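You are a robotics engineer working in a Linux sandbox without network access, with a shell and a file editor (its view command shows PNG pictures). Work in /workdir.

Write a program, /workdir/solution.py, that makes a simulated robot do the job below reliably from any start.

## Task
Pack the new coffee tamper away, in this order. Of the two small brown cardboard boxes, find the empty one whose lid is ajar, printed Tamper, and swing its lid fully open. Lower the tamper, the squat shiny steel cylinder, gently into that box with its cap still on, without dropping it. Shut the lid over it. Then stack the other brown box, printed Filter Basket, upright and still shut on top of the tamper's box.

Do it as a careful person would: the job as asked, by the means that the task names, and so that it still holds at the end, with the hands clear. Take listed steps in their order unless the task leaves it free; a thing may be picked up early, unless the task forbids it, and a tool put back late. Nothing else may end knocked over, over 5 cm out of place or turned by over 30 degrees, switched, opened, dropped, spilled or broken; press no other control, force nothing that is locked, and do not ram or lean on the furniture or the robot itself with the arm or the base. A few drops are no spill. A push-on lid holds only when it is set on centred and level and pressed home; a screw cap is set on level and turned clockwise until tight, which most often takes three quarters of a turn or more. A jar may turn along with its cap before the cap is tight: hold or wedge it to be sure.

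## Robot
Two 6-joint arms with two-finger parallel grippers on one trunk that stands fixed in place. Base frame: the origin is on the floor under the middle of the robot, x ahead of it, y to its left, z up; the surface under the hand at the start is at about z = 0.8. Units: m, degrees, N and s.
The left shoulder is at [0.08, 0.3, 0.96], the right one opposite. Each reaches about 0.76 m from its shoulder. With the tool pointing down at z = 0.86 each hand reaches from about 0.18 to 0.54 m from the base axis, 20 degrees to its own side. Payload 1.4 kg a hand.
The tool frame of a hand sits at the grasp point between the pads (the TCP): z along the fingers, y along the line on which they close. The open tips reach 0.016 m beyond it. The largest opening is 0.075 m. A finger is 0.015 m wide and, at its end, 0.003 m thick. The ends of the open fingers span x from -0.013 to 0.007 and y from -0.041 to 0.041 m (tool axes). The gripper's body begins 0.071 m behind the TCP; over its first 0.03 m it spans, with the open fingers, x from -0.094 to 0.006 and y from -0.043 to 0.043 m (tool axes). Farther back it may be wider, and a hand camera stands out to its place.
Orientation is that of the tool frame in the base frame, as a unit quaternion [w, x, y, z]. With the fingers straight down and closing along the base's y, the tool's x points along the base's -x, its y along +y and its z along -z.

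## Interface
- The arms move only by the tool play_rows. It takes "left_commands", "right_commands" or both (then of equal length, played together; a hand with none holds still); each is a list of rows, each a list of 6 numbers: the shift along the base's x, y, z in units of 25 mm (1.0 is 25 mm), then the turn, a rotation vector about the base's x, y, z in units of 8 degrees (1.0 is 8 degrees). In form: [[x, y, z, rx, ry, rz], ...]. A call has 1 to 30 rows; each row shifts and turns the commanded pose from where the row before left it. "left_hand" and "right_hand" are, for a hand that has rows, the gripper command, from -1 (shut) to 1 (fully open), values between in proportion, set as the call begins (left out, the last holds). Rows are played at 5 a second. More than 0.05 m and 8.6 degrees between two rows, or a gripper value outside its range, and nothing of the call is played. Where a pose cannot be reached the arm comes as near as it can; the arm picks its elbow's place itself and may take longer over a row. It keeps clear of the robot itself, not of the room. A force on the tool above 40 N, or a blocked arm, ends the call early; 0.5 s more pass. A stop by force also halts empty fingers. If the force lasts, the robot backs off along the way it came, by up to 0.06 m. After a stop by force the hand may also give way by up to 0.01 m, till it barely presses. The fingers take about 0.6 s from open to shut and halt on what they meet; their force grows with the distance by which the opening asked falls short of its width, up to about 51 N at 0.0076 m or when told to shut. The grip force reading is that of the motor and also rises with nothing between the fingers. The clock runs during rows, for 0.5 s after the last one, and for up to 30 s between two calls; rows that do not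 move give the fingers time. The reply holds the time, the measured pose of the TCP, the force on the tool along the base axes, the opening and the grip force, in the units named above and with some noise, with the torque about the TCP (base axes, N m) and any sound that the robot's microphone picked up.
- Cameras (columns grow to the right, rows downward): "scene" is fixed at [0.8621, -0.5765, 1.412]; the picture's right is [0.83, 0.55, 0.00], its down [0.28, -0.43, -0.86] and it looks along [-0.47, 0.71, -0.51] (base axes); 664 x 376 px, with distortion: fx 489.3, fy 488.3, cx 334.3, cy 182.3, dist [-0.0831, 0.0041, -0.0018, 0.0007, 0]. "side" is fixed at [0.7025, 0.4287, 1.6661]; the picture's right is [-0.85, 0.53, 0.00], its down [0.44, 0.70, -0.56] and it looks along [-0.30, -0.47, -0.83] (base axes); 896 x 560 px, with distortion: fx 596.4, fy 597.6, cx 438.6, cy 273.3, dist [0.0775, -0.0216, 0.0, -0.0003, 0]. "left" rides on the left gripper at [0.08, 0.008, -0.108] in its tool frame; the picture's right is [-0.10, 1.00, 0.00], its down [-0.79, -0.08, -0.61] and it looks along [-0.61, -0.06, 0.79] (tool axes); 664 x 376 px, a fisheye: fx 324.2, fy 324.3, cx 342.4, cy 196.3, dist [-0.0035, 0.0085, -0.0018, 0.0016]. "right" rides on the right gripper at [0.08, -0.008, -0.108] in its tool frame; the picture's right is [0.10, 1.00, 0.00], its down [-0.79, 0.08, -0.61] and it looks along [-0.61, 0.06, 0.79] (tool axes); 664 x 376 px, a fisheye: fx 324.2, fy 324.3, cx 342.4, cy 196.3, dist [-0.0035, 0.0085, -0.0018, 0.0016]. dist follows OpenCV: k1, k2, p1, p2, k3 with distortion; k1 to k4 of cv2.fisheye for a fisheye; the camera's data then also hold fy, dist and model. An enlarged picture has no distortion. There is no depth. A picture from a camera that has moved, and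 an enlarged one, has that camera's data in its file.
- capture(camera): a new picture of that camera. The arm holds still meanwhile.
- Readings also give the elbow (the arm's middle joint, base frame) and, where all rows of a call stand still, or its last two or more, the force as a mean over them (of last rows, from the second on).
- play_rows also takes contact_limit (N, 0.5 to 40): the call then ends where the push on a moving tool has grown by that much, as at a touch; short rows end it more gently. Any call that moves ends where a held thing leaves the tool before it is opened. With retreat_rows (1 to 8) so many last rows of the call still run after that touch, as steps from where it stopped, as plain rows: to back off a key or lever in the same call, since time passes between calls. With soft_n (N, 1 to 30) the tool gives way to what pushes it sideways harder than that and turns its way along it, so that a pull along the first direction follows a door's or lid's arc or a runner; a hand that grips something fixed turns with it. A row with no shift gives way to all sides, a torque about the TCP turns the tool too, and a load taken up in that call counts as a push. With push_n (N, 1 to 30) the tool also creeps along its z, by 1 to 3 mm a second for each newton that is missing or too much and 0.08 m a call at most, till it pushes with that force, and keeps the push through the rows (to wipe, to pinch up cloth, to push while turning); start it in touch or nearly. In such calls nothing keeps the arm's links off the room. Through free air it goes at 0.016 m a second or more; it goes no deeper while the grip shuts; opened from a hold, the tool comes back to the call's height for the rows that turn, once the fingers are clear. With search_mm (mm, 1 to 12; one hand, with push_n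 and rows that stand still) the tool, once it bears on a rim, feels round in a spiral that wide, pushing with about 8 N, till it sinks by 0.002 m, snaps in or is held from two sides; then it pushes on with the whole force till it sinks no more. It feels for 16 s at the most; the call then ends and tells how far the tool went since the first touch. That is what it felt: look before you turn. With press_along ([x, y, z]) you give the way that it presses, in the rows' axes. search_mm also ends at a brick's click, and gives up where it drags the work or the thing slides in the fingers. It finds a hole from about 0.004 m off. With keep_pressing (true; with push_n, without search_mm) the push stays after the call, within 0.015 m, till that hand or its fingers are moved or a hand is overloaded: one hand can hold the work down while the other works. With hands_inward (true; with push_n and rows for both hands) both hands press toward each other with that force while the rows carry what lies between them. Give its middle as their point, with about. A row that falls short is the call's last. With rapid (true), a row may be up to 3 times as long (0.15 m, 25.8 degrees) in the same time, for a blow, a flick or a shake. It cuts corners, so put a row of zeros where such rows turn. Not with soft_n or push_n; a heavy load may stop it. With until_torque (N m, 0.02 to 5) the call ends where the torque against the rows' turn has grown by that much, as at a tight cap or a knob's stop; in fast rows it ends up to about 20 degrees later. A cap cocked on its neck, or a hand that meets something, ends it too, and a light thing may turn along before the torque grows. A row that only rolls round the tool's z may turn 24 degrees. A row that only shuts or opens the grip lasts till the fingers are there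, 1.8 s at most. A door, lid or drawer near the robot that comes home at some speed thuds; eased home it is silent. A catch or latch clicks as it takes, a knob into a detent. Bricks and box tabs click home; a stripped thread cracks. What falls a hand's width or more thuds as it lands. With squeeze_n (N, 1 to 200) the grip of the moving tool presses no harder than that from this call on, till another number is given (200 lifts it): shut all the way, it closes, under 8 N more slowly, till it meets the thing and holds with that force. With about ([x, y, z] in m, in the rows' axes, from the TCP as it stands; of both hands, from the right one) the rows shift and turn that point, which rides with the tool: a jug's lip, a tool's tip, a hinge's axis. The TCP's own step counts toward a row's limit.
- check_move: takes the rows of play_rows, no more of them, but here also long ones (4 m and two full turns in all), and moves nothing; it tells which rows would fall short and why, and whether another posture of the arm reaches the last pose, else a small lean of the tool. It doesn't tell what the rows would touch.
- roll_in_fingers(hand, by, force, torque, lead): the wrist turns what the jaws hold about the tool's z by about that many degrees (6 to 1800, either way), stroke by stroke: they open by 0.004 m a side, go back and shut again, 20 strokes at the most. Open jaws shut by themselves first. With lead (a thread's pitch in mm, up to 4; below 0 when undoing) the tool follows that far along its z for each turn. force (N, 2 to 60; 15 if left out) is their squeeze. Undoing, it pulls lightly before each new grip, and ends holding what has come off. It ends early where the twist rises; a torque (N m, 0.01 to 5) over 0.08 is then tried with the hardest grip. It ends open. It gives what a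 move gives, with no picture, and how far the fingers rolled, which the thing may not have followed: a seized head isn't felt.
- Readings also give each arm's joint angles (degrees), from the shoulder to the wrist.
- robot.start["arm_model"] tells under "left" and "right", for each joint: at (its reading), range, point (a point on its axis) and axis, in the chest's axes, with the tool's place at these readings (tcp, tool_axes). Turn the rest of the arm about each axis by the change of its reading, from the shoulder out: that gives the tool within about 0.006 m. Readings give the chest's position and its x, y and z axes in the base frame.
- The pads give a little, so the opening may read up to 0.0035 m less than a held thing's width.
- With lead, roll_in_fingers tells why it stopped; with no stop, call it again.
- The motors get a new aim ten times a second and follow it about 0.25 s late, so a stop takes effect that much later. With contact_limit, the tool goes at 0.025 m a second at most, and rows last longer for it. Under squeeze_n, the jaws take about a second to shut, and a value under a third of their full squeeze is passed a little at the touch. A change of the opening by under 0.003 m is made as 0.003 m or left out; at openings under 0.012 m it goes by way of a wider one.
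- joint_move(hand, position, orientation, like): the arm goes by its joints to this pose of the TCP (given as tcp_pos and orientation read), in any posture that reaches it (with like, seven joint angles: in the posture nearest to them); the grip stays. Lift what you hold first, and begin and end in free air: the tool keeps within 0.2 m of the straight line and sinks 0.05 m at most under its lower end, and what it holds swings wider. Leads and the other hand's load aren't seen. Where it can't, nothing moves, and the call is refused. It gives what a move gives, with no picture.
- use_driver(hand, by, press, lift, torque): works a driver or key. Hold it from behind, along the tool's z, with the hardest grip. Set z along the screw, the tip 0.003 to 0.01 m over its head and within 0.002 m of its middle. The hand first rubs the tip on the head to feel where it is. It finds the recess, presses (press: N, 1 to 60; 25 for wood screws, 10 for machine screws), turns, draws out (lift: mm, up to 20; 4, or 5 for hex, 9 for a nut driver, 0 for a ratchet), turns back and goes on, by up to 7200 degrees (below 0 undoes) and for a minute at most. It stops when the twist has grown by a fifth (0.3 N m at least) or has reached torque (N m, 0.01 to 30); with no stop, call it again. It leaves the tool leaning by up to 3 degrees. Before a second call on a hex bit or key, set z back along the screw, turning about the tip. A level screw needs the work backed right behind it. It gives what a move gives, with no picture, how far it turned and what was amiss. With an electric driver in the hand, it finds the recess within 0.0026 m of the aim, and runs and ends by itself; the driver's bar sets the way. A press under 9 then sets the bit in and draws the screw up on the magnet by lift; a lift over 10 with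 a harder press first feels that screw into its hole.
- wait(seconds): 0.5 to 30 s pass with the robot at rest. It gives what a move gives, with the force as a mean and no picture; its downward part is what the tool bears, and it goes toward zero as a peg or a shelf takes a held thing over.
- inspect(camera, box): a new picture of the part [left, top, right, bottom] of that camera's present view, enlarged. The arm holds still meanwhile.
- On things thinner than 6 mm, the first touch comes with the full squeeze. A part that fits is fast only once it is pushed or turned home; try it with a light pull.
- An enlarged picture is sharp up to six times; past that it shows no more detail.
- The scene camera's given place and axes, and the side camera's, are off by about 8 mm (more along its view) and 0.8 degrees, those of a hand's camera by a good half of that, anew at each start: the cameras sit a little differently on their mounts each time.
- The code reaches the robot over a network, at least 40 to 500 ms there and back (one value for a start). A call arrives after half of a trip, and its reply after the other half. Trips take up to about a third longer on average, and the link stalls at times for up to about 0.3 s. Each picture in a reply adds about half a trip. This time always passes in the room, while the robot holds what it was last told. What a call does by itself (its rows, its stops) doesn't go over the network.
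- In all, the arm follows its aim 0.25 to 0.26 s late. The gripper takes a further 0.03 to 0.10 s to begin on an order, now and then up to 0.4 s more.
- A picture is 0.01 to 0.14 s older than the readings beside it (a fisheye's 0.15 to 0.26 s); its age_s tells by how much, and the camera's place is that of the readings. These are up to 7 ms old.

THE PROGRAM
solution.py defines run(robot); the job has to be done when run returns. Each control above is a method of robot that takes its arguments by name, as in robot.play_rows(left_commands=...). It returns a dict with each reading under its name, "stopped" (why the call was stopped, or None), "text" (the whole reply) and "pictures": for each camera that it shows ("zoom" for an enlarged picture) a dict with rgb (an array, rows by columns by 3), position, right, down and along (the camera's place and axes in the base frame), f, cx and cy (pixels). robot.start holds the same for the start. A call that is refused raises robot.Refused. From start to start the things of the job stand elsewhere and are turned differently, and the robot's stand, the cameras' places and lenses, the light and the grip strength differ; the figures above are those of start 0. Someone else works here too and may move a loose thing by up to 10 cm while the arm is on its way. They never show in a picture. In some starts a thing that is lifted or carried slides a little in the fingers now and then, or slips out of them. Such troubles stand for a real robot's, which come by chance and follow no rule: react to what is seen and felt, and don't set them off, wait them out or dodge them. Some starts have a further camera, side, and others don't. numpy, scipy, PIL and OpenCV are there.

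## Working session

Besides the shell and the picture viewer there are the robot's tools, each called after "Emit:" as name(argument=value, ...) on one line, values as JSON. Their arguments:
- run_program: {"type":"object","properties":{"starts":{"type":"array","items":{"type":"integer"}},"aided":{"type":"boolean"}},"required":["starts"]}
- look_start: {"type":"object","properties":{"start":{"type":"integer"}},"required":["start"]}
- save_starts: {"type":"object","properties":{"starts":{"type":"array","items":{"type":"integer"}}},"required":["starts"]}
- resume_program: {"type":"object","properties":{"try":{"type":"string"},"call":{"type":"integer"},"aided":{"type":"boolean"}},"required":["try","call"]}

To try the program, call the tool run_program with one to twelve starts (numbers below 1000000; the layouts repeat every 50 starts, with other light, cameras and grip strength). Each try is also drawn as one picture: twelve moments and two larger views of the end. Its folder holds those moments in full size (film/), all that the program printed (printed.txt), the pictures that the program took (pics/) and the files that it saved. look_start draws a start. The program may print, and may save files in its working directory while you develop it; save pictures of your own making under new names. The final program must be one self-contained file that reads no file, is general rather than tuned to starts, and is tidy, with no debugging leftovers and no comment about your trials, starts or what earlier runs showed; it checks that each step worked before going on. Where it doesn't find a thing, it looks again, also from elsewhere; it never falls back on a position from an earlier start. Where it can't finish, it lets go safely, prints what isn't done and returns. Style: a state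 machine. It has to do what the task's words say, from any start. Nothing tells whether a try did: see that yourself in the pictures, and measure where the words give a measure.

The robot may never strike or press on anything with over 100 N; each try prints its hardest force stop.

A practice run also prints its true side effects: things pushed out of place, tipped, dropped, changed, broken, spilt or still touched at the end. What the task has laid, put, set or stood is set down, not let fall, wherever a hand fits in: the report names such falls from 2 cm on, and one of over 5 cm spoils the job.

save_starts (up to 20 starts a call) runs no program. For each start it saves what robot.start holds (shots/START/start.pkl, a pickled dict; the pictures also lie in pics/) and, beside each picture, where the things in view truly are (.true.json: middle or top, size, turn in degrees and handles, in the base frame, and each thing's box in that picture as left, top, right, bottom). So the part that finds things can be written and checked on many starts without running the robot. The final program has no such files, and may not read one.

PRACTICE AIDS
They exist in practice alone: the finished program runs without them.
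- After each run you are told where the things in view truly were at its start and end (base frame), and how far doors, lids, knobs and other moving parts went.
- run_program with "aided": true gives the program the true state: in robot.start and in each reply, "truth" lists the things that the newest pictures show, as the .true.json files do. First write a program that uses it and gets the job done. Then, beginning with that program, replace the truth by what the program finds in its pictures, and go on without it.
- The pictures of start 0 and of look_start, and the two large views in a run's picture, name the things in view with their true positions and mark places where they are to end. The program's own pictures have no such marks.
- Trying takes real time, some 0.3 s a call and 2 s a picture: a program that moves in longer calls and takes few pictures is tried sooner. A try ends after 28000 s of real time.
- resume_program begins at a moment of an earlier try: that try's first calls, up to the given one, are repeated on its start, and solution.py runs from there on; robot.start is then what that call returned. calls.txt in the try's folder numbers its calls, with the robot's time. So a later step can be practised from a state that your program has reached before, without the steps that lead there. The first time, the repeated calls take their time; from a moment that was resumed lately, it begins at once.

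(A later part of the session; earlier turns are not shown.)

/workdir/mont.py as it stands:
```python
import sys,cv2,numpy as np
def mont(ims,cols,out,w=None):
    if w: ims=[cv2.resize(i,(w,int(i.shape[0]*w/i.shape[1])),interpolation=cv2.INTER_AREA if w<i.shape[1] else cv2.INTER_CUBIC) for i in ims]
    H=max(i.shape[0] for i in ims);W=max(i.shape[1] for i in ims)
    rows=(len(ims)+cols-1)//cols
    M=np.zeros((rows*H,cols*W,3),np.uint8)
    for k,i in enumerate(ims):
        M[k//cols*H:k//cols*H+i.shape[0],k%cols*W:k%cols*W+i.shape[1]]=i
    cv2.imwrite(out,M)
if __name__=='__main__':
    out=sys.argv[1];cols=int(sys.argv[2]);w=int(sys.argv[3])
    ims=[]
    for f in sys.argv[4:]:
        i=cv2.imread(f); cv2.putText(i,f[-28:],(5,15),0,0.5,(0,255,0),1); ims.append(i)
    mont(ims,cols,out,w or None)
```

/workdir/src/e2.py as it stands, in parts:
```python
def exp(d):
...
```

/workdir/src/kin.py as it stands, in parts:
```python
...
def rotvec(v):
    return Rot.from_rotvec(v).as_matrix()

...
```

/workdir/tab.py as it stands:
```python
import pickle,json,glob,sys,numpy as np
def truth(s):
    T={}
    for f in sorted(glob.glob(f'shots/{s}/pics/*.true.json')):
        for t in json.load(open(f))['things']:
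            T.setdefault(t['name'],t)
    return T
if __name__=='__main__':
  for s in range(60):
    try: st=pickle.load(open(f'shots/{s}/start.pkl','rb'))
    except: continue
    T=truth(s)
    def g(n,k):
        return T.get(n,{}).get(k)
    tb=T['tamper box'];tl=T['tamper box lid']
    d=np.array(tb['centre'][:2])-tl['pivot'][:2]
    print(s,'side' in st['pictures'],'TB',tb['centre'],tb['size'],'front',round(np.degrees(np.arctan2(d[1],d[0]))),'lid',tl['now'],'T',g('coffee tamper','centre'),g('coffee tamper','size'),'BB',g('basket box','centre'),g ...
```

View /workdir/v/a.png

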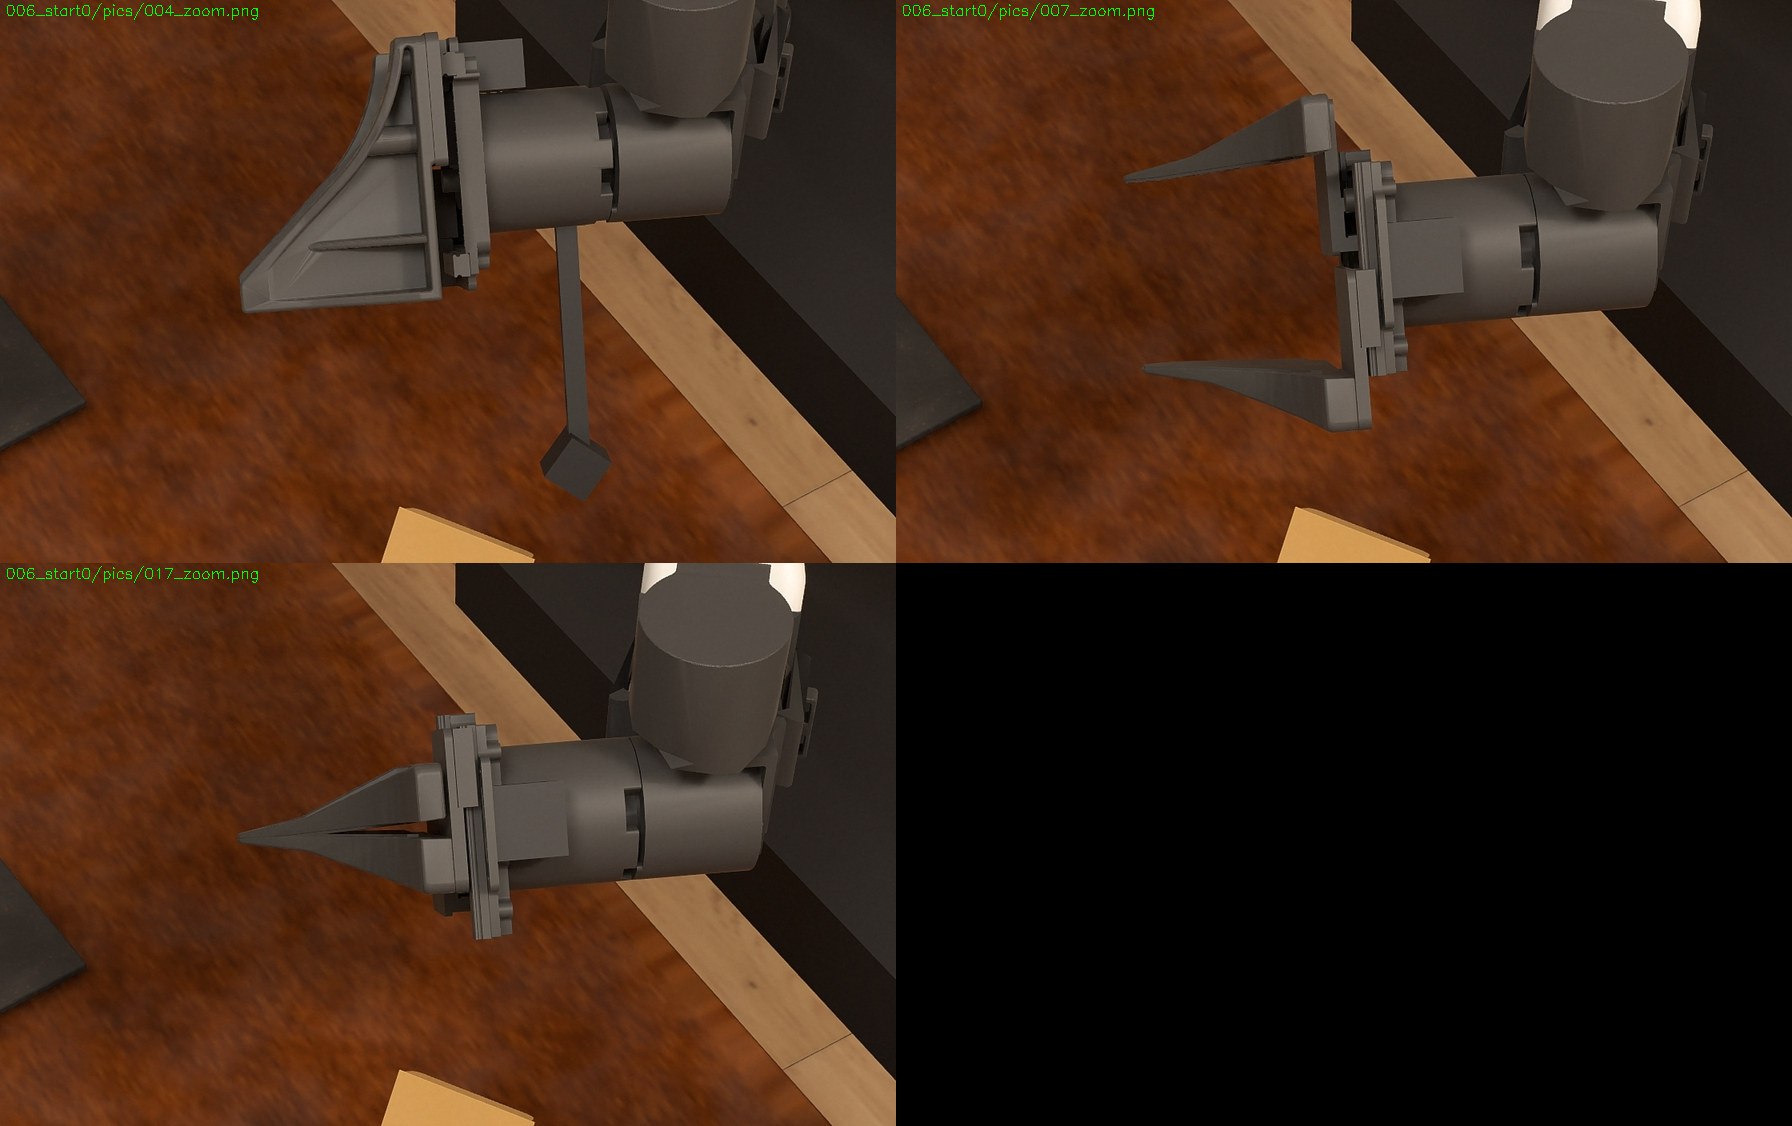

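```bash
cd /workdir; cat > camvar.py <<'E'
import sys;sys.path.insert(0,'src')
from kin import *
from tab import *
import cv2
from mont import mont
def quatR(q): return Rot.from_quat([q[1],q[2],q[3],q[0]]).as_matrix()
ims=[]
for s in range(0,60):
    st=pickle.load(open(f'shots/{s}/start.pkl','rb'))
    h='right';p=st['pictures'][h];R=quatR(st[h+'_orientation']);t=np.array(st[h+'_tcp_pos'])
    if s<14: print(s,(R.T@(p['position']-t)).round(3),(R.T@p['along']).round(2),(R.T@p['right']).round(2),p['f'],p['cx'],p['cy'],p.get('model'),p['rgb'].shape,{c:(st['pictures'][c]['rgb'].shape[1],round(st['pictures'][c]['f'])) for c in('scene','side')},t.round(2),st['chest position'][2])
    if s in (1,2,3,4,5,6,7,8,9): ims.append(p['rgb'][:,:,::-1].copy())
    k=(p['rgb'].shape,p.get('model'),round(p['f'],-1),(R.T@(p['position']-t)).round(2).tolist(),st['pictures']['scene']['rgb'].shape)
    if s>=14 and s<30: print(k)
mont(ims,3,'v/a.png',500)
E
python3 camvar.py
```

```text
0 [ 0.079 -0.007 -0.108] [-0.61  0.06  0.79] [ 0.1  1.  -0. ] 324.2 342.4 196.3 fisheye (376, 664, 3) {'scene': (664, 489), 'side': (896, 596)} [ 0.4  -0.3   0.88] 0.96
1 [ 0.08  -0.007 -0.108] [-0.61  0.06  0.79] [ 0.1  1.  -0. ] 324.2 342.4 196.3 fisheye (376, 664, 3) {'scene': (664, 426), 'side': (896, 752)} [ 0.4  -0.3   0.88] 0.9601
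2 [ 0.08  -0.007 -0.108] [-0.61  0.06  0.79] [ 0.1  1.  -0. ] 324.2 342.4 196.3 fisheye (376, 664, 3) {'scene': (664, 424), 'side': (896, 752)} [ 0.4  -0.3   0.88] 0.9599
3 [ 0.08  -0.009 -0.108] [-0.61  0.06  0.79] [ 0.1  1.  -0. ] 324.2 342.4 196.3 fisheye (376, 664, 3) {'scene': (664, 426), 'side': (896, 752)} [ 0.4  -0.3   0.88] 0.96
4 [ 0.079 -0.008 -0.108] [-0.61  0.06  0.79] [0.1 1.  0. ] 324.2 342.4 196.3 fisheye (376, 664, 3) {'scene': (664, 448), 'side': (896, 585)} [ 0.4  -0.3   0.88] 0.96
5 [ 0.079 -0.007 -0.108] [-0.61  0.06  0.79] [0.1 1.  0. ] 324.2 342.4 196.3 fisheye (376, 664, 3) {'scene': (664, 386), 'side': (896, 752)} [ 0.4  -0.3   0.88] 0.96
6 [ 0.081 -0.008 -0.108] [-0.61  0.06  0.79] [ 0.1  1.  -0. ] 324.2 342.4 196.3 fisheye (376, 664, 3) {'scene': (664, 437), 'side': (896, 752)} [ 0.4  -0.3   0.88] 0.9599
7 [ 0.079 -0.008 -0.108] [-0.61  0.06  0.79] [ 0.1  1.  -0. ] 324.2 342.4 196.3 fisheye (376, 664, 3) {'scene': (664, 394), 'side': (896, 752)} [ 0.4  -0.3   0.89] 0.96
8 [ 0.08  -0.008 -0.108] [-0.61  0.06  0.79] [0.1 1.  0. ] 324.2 342.4 196.3 fisheye (376, 664, 3) {'scene': (664, 489), 'side': (896, 668)} [ 0.4  -0.3   0.88] 0.9601
9 [ 0.08  -0.009 -0.108] [-0.61  0.06  0.79] [0.1 1.  0. ] 324.2 342.4 196.3 fisheye (376, 664, 3) {'scene': (664, 373), 'side': (896, 752)} [ 0.4  -0.3   0.88] 0.96
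10 [ 0.08  -0.007 -0.108] [-0.61  0.06  0.79] [ 0.1  1.  -0. ] 324.2 342.4 196.3 fisheye (376, 664, 3) {'scene': (664, 441), 'side': (896, 752)} [ 0.4  -0.3   0.88] 0.96
11 [ 0.079 -0.008 -0.108] [-0.61  0.06  0.79] [0.1 1.  0. ] 324.2 342.4 196.3 fisheye (376, 664, 3) {'scene': (664, 367), 'side': (896, 752)} [ 0.4  -0.3   0.88] 0.9599
12 [ 0.08  -0.008 -0.108] [-0.61  0.06  0.79] [ 0.1  1.  -0. ] 324.2 342.4 196.3 fisheye (376, 664, 3) {'scene': (664, 439), 'side': (896, 670)} [ 0.4  -0.3   0.88] 0.96
13 [ 0.081 -0.008 -0.108] [-0.61  0.06  0.79] [ 0.1  1.  -0. ] 324.2 342.4 196.3 fisheye (376, 664, 3) {'scene': (664, 489), 'side': (896, 526)} [ 0.4  -0.3   0.88] 0.96
((376, 664, 3), 'fisheye', 320.0, [0.08, -0.01, -0.11], (376, 664, 3))
((376, 664, 3), 'fisheye', 320.0, [0.08, -0.01, -0.11], (376, 664, 3))
((376, 664, 3), 'fisheye', 320.0, [0.08, -0.01, -0.11], (376, 664, 3))
((376, 664, 3), 'fisheye', 320.0, [0.08, -0.01, -0.11], (376, 664, 3))
((376, 664, 3), 'fisheye', 320.0, [0.08, -0.01, -0.11], (376, 664, 3))
((376, 664, 3), 'fisheye', 320.0, [0.08, -0.01, -0.11], (376, 664, 3))
((376, 664, 3), 'fisheye', 320.0, [0.08, -0.01, -0.11], (376, 664, 3))
((376, 664, 3), 'fisheye', 320.0, [0.08, -0.01, -0.11], (376, 664, 3))
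((376, 664, 3), 'fisheye', 320.0, [0.08, -0.01, -0.11], (376, 664, 3))
((376, 664, 3), 'fisheye', 320.0, [0.08, -0.01, -0.11], (376, 664, 3))
((376, 664, 3), 'fisheye', 320.0, [0.08, -0.01, -0.11], (376, 664, 3))
((376, 664, 3), 'fisheye', 320.0, [0.08, -0.01, -0.11], (376, 664, 3))
((376, 664, 3), 'fisheye', 320.0, [0.08, -0.01, -0.11], (376, 664, 3))
((376, 664, 3), 'fisheye', 320.0, [0.08, -0.01, -0.11], (376, 664, 3))
((376, 664, 3), 'fisheye', 320.0, [0.08, -0.01, -0.11], (376, 664, 3))
((376, 664, 3), 'fisheye', 320.0, [0.08, -0.01, -0.11], (376, 664, 3))
```

View /workdir/v/a.png

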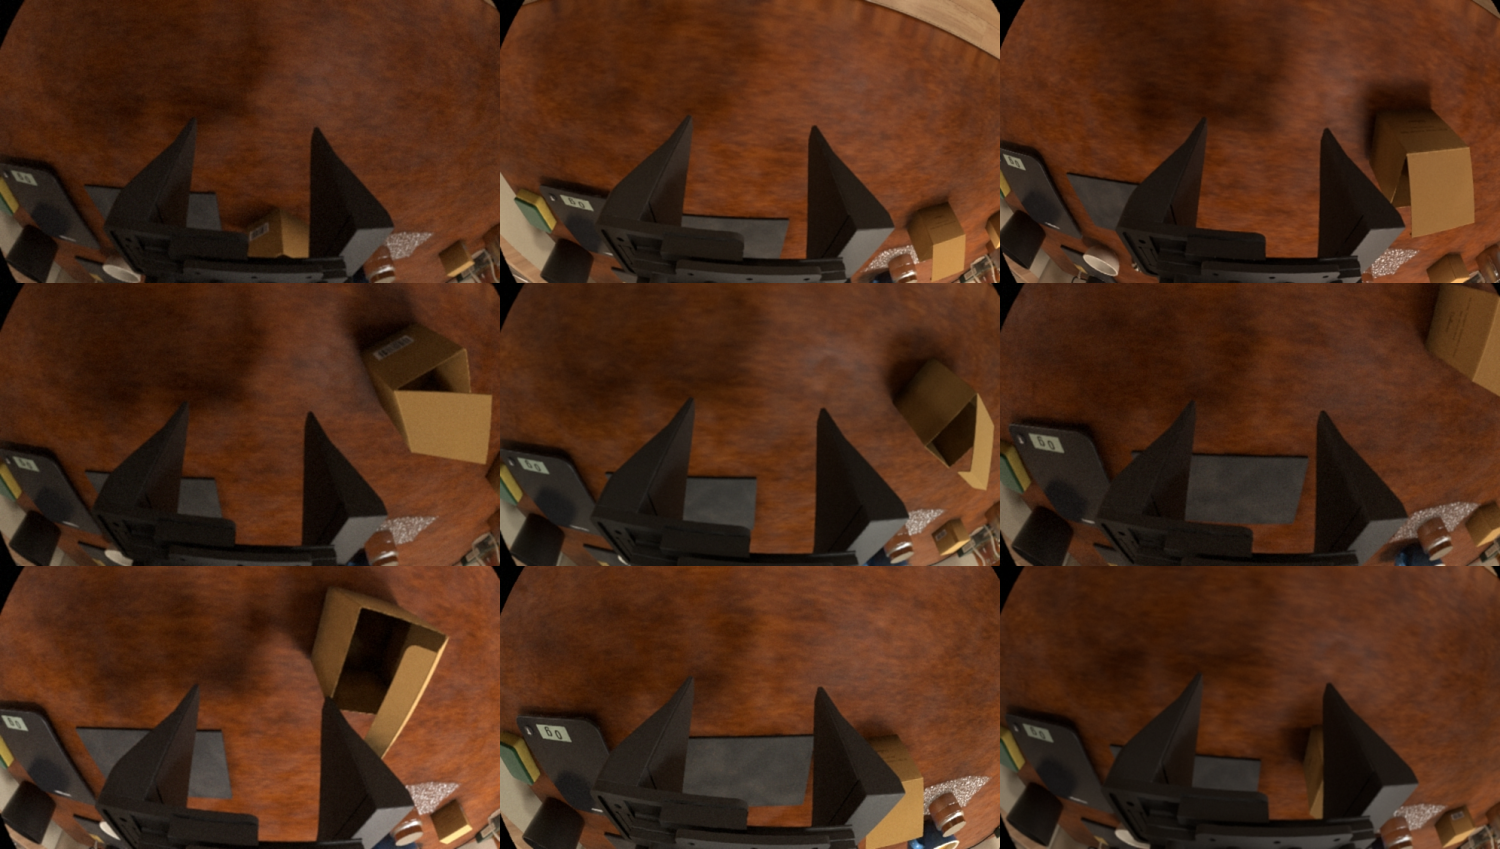

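```bash
cd /workdir; cat > src/vis0.py <<'E'
import cv2

def unit(v):
    v = np.asarray(v, float)
    return v / np.linalg.norm(v, axis=-1, keepdims=True)

class View:
    def __init__(self, pic, mount=None):
        self.rgb = pic['rgb']
        self.h, self.w = self.rgb.shape[:2]
        self.R = Rot.from_matrix(np.array([pic['right'], pic['down'], pic['along']]).T).as_matrix()
        self.p = np.array(pic['position'], float)
        if mount is not None:
            self.p = self.p + self.R @ mount[:3]
            self.R = self.R @ rotvec(mount[3:])
        self.f = np.array([pic['f'], pic.get('fy', pic['f'])])
        self.c = np.array([pic['cx'], pic['cy']])
        self.fisheye = pic.get('model') == 'fisheye'
        self.k = np.r_[pic.get('dist', []), np.zeros(5)][:5]
    def pixels(self, P):
        C = (P - self.p) @ self.R
        k = self.k
        if self.fisheye:
            r = np.hypot(C[..., 0], C[..., 1]) + 1e-12
            t = np.arctan2(r, C[..., 2]); t2 = t * t
            s = t * (1 + t2 * (k[0] + t2 * (k[1] + t2 * (k[2] + t2 * k[3])))) / r
            xy = C[..., :2] * s[..., None]
        else:
            z = np.maximum(C[..., 2], 1e-3)
            x, y = C[..., 0] / z, C[..., 1] / z
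            r2 = np.minimum(x * x + y * y, 1.5)
            s = 1 + r2 * (k[0] + r2 * (k[1] + r2 * k[4]))
            xy = np.stack([x * s + 2 * k[2] * x * y + k[3] * (r2 + 2 * x * x),
                           y * s + k[2] * (r2 + 2 * y * y) + 2 * k[3] * x * y], -1)
        return xy * self.f + self.c
E
cat > devlib.py <<'E'
import json,glob,pickle,cv2,numpy as np
from mont import mont
def loadpic(f):
    p=json.load(open(f[:-4]+'.json'));p['rgb']=cv2.imread(f)[:,:,::-1].copy();return p
def quatR(q):
    from scipy.spatial.transform import Rotation as Rot
    return Rot.from_quat([q[1],q[2],q[3],q[0]]).as_matrix()
E
cat > t1.py <<'E'
exec(open('src/kin.py').read());exec(open('src/vis0.py').read())
from devlib import *
L=pickle.load(open('runs/006_start0/log.pkl','rb'))
ims=[]
for f,i in (('009',5),('014',9)):
    r=L[i][2];p=loadpic(f'runs/006_start0/pics/{f}_right.png');v=View(p)
    R=quatR(r['right_orientation']);t=np.array(r['right_tcp_pos']);g=r['right_opening']/2
    S=3
    im=cv2.resize((255*(p['rgb'][:,:,::-1]/255.)**0.6).astype(np.uint8),None,fx=S,fy=S,interpolation=cv2.INTER_CUBIC)
    for sg in(1,-1):
        for pl in ([(-0.05,0.001,-0.03),(-0.007,0,0.016),(0.007,0,0.016),(0.007,0,-0.067)],[(0.007,0.003,0.016),(0.007,0.0085,-0.014),(0.006,0.024,-0.055),(0.006,0.024,-0.067)]):
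            P=np.array(pl);P[:,1]=sg*(P[:,1]+g)
            Q=np.vstack([np.linspace(a,b,12) for a,b in zip(P,P[1:])])
            for u in v.pixels(Q@R.T+t): cv2.circle(im,tuple(((u+.5)*S).astype(int)),1,(0,255,0),-1)
    ims.append(im[120*S:340*S,90*S:570*S])
mont(ims,1,'v/a.png')
E
python3 t1.py
```

```text
(no output)
```

View /workdir/v/a.png

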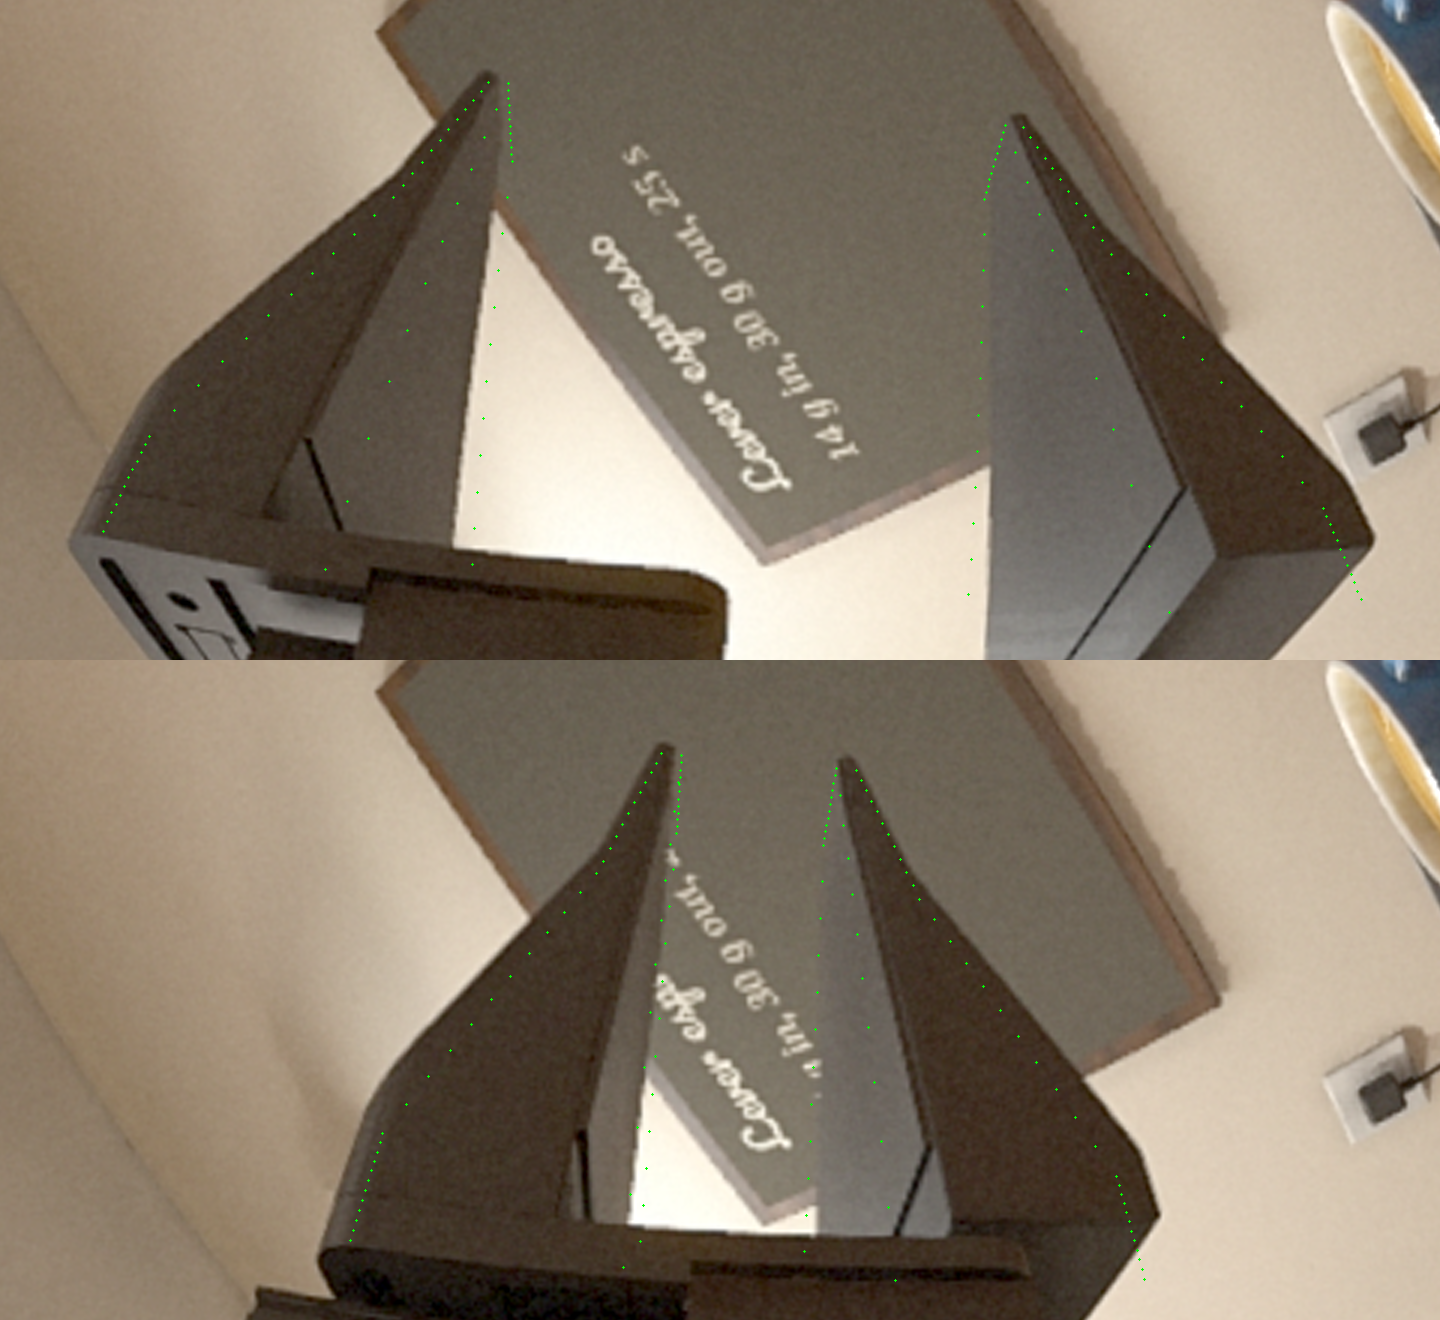

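```bash
cd /workdir; cat > src/vis1.py <<'E'
BINS = 12

def features(rgb, sigma):
    """Lightness and two hue channels, as logarithms so that shade hardly changes their steps."""
    im = cv2.GaussianBlur(rgb.astype(np.float32), (0, 0), sigma)
    r, g, b = im[..., 0], im[..., 1], im[..., 2]
    return np.dstack([np.log(0.4 * r + 0.5 * g + 0.1 * b + 14),
                      2.2 * np.log((g + 10) / (r + 18)),
                      0.8 * np.log((b + 25) / (g + 25))])

def lookup(im, uv):
    uv = uv.astype(np.float32)
    flat = uv.reshape(-1, uv.shape[-2], 2) if uv.ndim > 2 else uv[None]
    out = cv2.remap(im, flat[..., 0], flat[..., 1], cv2.INTER_LINEAR, borderMode=cv2.BORDER_REPLICATE)
    return out.reshape(uv.shape[:-1] + im.shape[2:])

def find_edges(feat, uv, n, reach, signs=None):
    """Offset along each normal to the most likely edge, and that edge's strength."""
    s = np.arange(-reach - 1.5, reach + 1.51, 0.5)
    t = np.stack([-n[:, 1], n[:, 0]], 1)
    line = uv[:, None] + s[None, :, None] * n[:, None]
    prof = sum(lookup(feat, line + k * t[:, None]) for k in (-2, -1, 0, 1, 2)) / 5
    step = (prof[:, 4:] - prof[:, :-4]) / 2
    g = np.linalg.norm(step, axis=2)
    if signs is not None:
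        g = np.where(np.einsum('nsk,nk->ns', step, signs) < 0, 0, g)
    s = s[3:-3]
    a, b, c = g[:, :-2], g[:, 1:-1], g[:, 2:]
    merit = np.where((b >= a) & (b > c), np.sqrt(b) * np.exp(-0.7 * (s / reach) ** 2), 0)
    j = merit.argmax(1); i = np.arange(len(j))
    a, b, c = a[i, j], b[i, j], c[i, j]
    off = s[j] + 0.25 * (a - c) / np.minimum(a - 2 * b + c, -1e-9)
    ok = merit[i, j] > 0
    return np.where(ok, off, 0), np.where(ok, b, 0)
E
cat > fingers_ba.py <<'E'
exec(open('src/kin.py').read());exec(open('src/vis0.py').read());exec(open('src/vis1.py').read())
from devlib import *
data=[]
for s in range(60):
    st=pickle.load(open(f'shots/{s}/start.pkl','rb'))
    for h in('left','right'):
        p=st['pictures'][h];R=quatR(st[h+'_orientation']);t=np.array(st[h+'_tcp_pos'])
        q=dict(p);q['position']=R.T@(p['position']-t)
        for k in('right','down','along'):q[k]=R.T@p[k]
        data.append((q,st[h+'_opening']/2,features(p['rgb'],0.8),(s,h)))
L=pickle.load(open('runs/006_start0/log.pkl','rb'))
# polylines on the +y finger: inner back edge, tip end, outer front edge
def lines(m):
    A=np.array([-0.007,m[0],m[1]]);B=np.array([0.007,m[0],m[1]]);C=np.array([-0.047,m[2],-0.024])
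    D=np.array([0.007,m[3],m[1]]);E=np.array([0.007,m[4],m[5]]);F=np.array([0.007,m[6],m[7]]);G=np.array([0.007,m[8],-0.064])
    return [(C,A,14),(A,B,5),(B,D,2),(D,E,10),(E,F,12),(F,G,5)]
def pts(m,g):
    P=[];T=[];S=[]
    for sg in(1,-1):
        for a,b,n in lines(m):
            f=((np.arange(n)+.5)/n*0.84+0.08)[:,None]
            M=np.array([1,sg,1])
            P.append((a+(b-a)*f+[0,g,0])*M);T.append(np.tile(unit(b-a)*M,(n,1)));S+= [sg]*n
    return np.vstack(P),np.vstack(T),np.array(S)
m=np.array([0.0005,0.016,0.002,0.003,0.0085,-0.014,0.024,-0.052,0.025])
X=np.zeros((len(data),6));sig=np.array([.003,.003,.004,.006,.006,.006])
for it,reach in enumerate((14,10,7,5,4,3,3,2.5,2.5)):
    HH=np.zeros((9,9));bb=np.zeros(9);store=[];rms=[]
    for k,(q,g,feat,_) in enumerate(data):
        v=View(q,X[k]);P,T,S=pts(m,g);uv=v.pixels(P);t=unit(v.pixels(P+1e-4*T)-uv);n=np.stack([-t[:,1],t[:,0]],1)*-S[:,None]
        off,st_=find_edges(feat,uv,n,reach)
        J=np.array([((View(q,X[k]+1e-5*e).pixels(P)-uv)*n).sum(1)/1e-5 for e in np.eye(6)]).T
        Jm=np.array([((v.pixels(pts(m+1e-5*e,g)[0])-uv)*n).sum(1)/1e-5 for e in np.eye(9)]).T
        w0=st_/(st_+0.05);dx=np.zeros(6)
        for _ in range(5):
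            r=off-J@dx;w=w0/(1+(r/(0.25*reach))**2)/0.7**2
            H=J.T@(w[:,None]*J)+np.diag(1/sig**2);b=J.T@(w*off)-X[k]/sig**2;dx=np.linalg.solve(H,b)
        B=J.T@(w[:,None]*Jm)
        HH+=Jm.T@(w[:,None]*Jm)-B.T@np.linalg.solve(H,B);bb+=Jm.T@(w*off)-B.T@dx
        store.append((dx,np.linalg.solve(H,B)));rms.append(np.median(abs(r)))
    dm=np.linalg.solve(HH+np.eye(9)/0.003**2,bb) if it>0 else np.zeros(9)
    m+=dm
    for k,(dx,B) in enumerate(store):X[k]+=dx-B@dm
    print(it,(m*1000).round(2),np.mean(rms).round(2),np.max(rms).round(2))
for h in(0,1):print('mean',(X[h::2].mean(0)*1000).round(1),'sd',(X[h::2].std(0)*1000).round(1),'max',(abs(X[h::2]).max(0)*1000).round(1))
ims=[]
for k in(0,1,6,7):
    q,g,_,_=data[k];v=View(q,X[k]);S=2
    im=cv2.resize((255*(q['rgb'][:,:,::-1]/255.)**0.6).astype(np.uint8),None,fx=S,fy=S,interpolation=cv2.INTER_CUBIC)
    for u in v.pixels(pts(m,g)[0]): cv2.circle(im,tuple(((u+.5)*S).astype(int)),1,(0,255,0),-1)
    ims.append(im[140*S:320*S,110*S:560*S])
mont(ims,2,'v/a.png')
E
python3 fingers_ba.py
```

```text
0 [  0.5  16.    2.    3.    8.5 -14.   24.  -52.   25. ] 0.98 4.15
1 [  1.09  18.15   3.48   3.56   8.51  -9.53  25.4  -50.33  25.94] 0.73 2.65
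2 [  1.29  19.41   3.68   3.86   8.68  -8.2   25.86 -49.72  25.98] 0.38 1.52
3 [  1.33  19.82   3.71   3.94   8.74  -7.81  26.08 -49.74  25.84] 0.31 1.18
4 [  1.31  19.86   3.71   3.93   8.72  -7.73  26.19 -49.96  25.66] 0.27 1.19
5 [  1.22  19.68   3.68   3.85   8.63  -7.82  26.2  -50.27  25.41] 0.25 0.91
6 [  1.2   19.65   3.66   3.82   8.61  -7.83  26.3  -50.55  25.23] 0.24 0.93
7 [  1.14  19.49   3.64   3.75   8.54  -7.92  26.37 -50.94  25.02] 0.22 0.88
8 [  1.12  19.46   3.63   3.73   8.52  -7.94  26.51 -51.32  24.89] 0.21 0.83
mean [-0.2 -2.4 -1.7  2.5  0.8  0.1] sd [2.3 2.9 4.6 3.8 2.6 4.6] max [ 6.1  9.9 16.8 11.1  6.8 13.8]
mean [-0.4 -2.8 -0.5  2.5  1.5  1.2] sd [2.3 2.8 5.8 4.2 3.1 4.8] max [ 5.4  9.3 13.6 11.   9.6 12.7]
```

View /workdir/v/a.png

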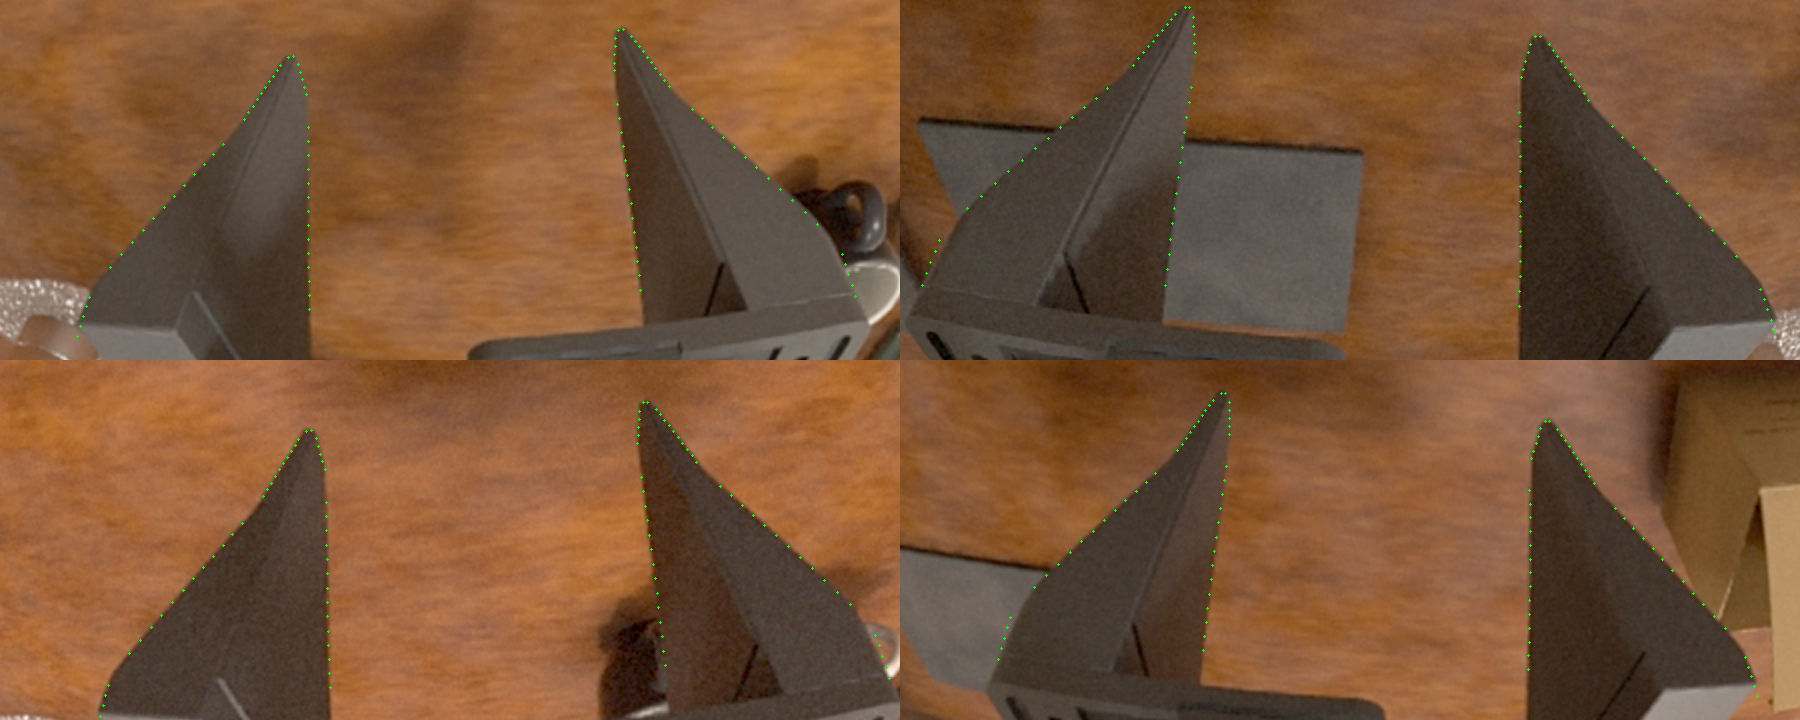

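```bash
cd /workdir; python3 - <<'E'
s=open('fingers_ba.py').read()
a=s.index('def lines');b=s.index('def pts')
s=s[:a]+'''def lines(m):
    C,A,B,D,E,F=m.reshape(-1,3)
    return [(C,A,14),(A,B,5),(B,D,2),(D,E,10),(E,F,12)]
'''+s[b:]
s=s.replace("m=np.array([0.0005,0.016,0.002,0.003,0.0085,-0.014,0.024,-0.052,0.025])","m=np.array([[-.047,.002,-.024],[-.007,0.0003,.016],[.007,0.0003,.016],[.007,.003,.016],[.007,.0085,-.012],[.007,.025,-.052]]).ravel();m0=m.copy();NM=len(m);sm=np.array([[4,2,4],[2,.7,.7],[2,.5,.7],[2,1,.7],[2,2,4],[3,3,4]]).ravel()*1e-3")
s=s.replace("np.zeros((9,9));bb=np.zeros(9)","np.zeros((NM,NM));bb=np.zeros(NM)").replace("np.eye(9)]","np.eye(NM)]")
s=s.replace("dm=np.linalg.solve(HH+np.eye(9)/0.003**2,bb) if it>0 else np.zeros(9)","""Xm=X.mean(0)+np.mean([a for a,b in store],0);Bm=np.mean([b for a,b in store],0);W=np.diag(len(data)*30/sig**2)
    dm=np.linalg.solve(HH*0.1+np.diag(1/sm**2)+0.1*Bm.T@W@Bm,bb*0.1-(m-m0)/sm**2+0.1*Bm.T@W@Xm)""")
s=s.replace("sig=np.array([.003,.003,.004,.006,.006,.006])","sig=np.array([.0027,.0027,.005,.005,.005,.005])")
s=s.replace("print(it,(m*1000).round(2),","print(it,(m*1000).round(1).tolist(),")
open('fingers_ba.py','w').write(s)
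E
python3 fingers_ba.py | tail -5
```

```text
6 [-43.5, 1.9, -26.9, -7.8, 0.4, 15.6, 5.5, 0.2, 16.0, 5.5, 3.0, 16.1, 6.2, 7.4, -11.6, 6.9, 23.8, -52.9] 0.17 0.78
7 [-43.5, 1.9, -27.0, -7.8, 0.4, 15.7, 5.5, 0.2, 16.0, 5.5, 3.0, 16.1, 6.2, 7.4, -11.6, 7.0, 23.7, -52.9] 0.16 0.71
8 [-43.4, 1.9, -27.0, -7.8, 0.4, 15.7, 5.5, 0.2, 16.0, 5.5, 3.0, 16.1, 6.2, 7.4, -11.6, 7.0, 23.7, -52.9] 0.16 0.84
mean [-0.3  0.2 -0.7  0.1  1.9  1.2] sd [2.3 2.6 5.2 3.  2.  4.5] max [ 6.1  6.6 15.8  9.9  7.2 14.2]
mean [-0.2 -0.3  0.7 -0.   0.2  0.1] sd [2.3 2.6 5.8 3.6 2.5 4.5] max [ 5.4  6.4 16.7  8.2  6.4 11. ]
```

```bash
cd /workdir; cat > src/vis2.py <<'E'
TABLE_Z = 0.80
UP = np.array([0.0, 0.0, 1.0])

def segment(a, b, step=0.004, trim=0.003):
    a, b = np.asarray(a, float), np.asarray(b, float)
    length = np.linalg.norm(b - a)
    s = np.linspace(trim, length - trim, max(2, int(length / step)))
    return a + s[:, None] * (b - a) / length, np.tile((b - a) / length, (len(s), 1))

def behind_panels(P, eye, panels):
    """Which points a rectangle (corner, side, side) hides from the eye."""
    hidden = np.zeros(len(P), bool)
    ray = unit(eye - P)
    for o, u, v in panels:
        n = unit(np.cross(u, v))
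        gap = (o - P) @ n
        along = gap / np.where(abs(ray @ n) < 1e-6, 1e-6, ray @ n)
        Q = P + along[:, None] * ray - o
        a, b = Q @ u / (u @ u), Q @ v / (v @ v)
        hidden |= (along > 0) & (abs(gap) > 0.0016) & (abs(a - .5) < .51) & (abs(b - .5) < .51)
    return hidden

class Box:
    """Origin under the middle; x away from the hinge, y along it."""
    WALL, FLAP = 0.001, 0.014
    def __init__(self, depth, width, height):
        self.a, self.b, self.h = depth / 2, width / 2, height
        self.hinge = np.array([-self.a + 0.0005, 0, height + 0.001])
        self.lid_length = depth - 0.002
        self.middle = np.array([0, 0, height / 2])
    def lid_axes(self, lid):
        return np.array([np.cos(lid), 0, np.sin(lid)]), np.array([np.sin(lid), 0, -np.cos(lid)])
    def outline(self, eye, lid, shut):
        a, b, h = self.a, self.b, self.h
        foot = np.array([[a, -b, 0], [a, b, 0], [-a, b, 0], [-a, -b, 0]])
        normals = np.array([[1., 0, 0], [0, 1, 0], [-1, 0, 0], [0, -1, 0]])
        facing = ((eye - foot) * normals).sum(1) > 0
        top = h + self.WALL if shut else h
        lines, panels = [], []
        for i in range(4):
            p, q = foot[i], foot[(i + 1) % 4]
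            panels.append((p, q - p, top * UP))
            inset = -self.WALL * normals[i] * (facing[i] and not shut and i != 2)
            lines.append((p + top * UP + inset, q + top * UP + inset))
            if facing[i]:
                lines.append((p, q))
            if facing[i] or facing[i - 1]:
                lines.append((p, p + top * UP))
        if not shut:
            out, under = self.lid_axes(lid)
            side = np.array([0, b, 0])
            tip = self.hinge + self.lid_length * out
            flap = self.FLAP * under
            slim = side * (1 - 0.002 / b)
            lines += [(self.hinge + side, tip + side), (self.hinge - side, tip - side), (tip - side, tip + side),
                      (tip + flap - slim * 0.9, tip + flap + slim * 0.9),
                      (tip + slim, tip + slim + flap * 0.85), (tip - slim, tip - slim + flap * 0.85)]
            panels += [(self.hinge - side, 2 * side, tip - self.hinge), (tip - slim, 2 * slim, flap)]
        parts = [segment(p, q) for p, q in lines]
        P, T = np.vstack([p for p, _ in parts]), np.vstack([t for _, t in parts])
        return P, T, ~behind_panels(P, eye, panels)
E
cat > t2.py <<'E'
for f in('kin','vis0','vis1','vis2'):exec(open(f'src/{f}.py').read())
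from devlib import *
p=loadpic('runs/004_start2/pics/005_zoom.png');v=View(p)
im=p['rgb'][150:330,370:640,::-1]
p2=loadpic('runs/005_start0/pics/067_zoom.png');print(p2['rgb'].shape,p2['f'])
p3=loadpic('runs/004_start0/pics/005_zoom.png')
a=cv2.resize(p['rgb'][100:430,360:620,::-1],None,fx=2.2,fy=2.2,interpolation=cv2.INTER_CUBIC)
b=cv2.resize(p3['rgb'][130:460,340:600,::-1],None,fx=2.2,fy=2.2,interpolation=cv2.INTER_CUBIC)
h=p2['rgb'].shape[0];c=cv2.resize(p2['rgb'][int(h*.51):int(h*.8),int(h*.55):int(h*.78),::-1],(572,726),interpolation=cv2.INTER_CUBIC)
mont([a,b,c],3,'v/a.png')
E
python3 t2.py
```

```text
(664, 664, 3) 693.2
```

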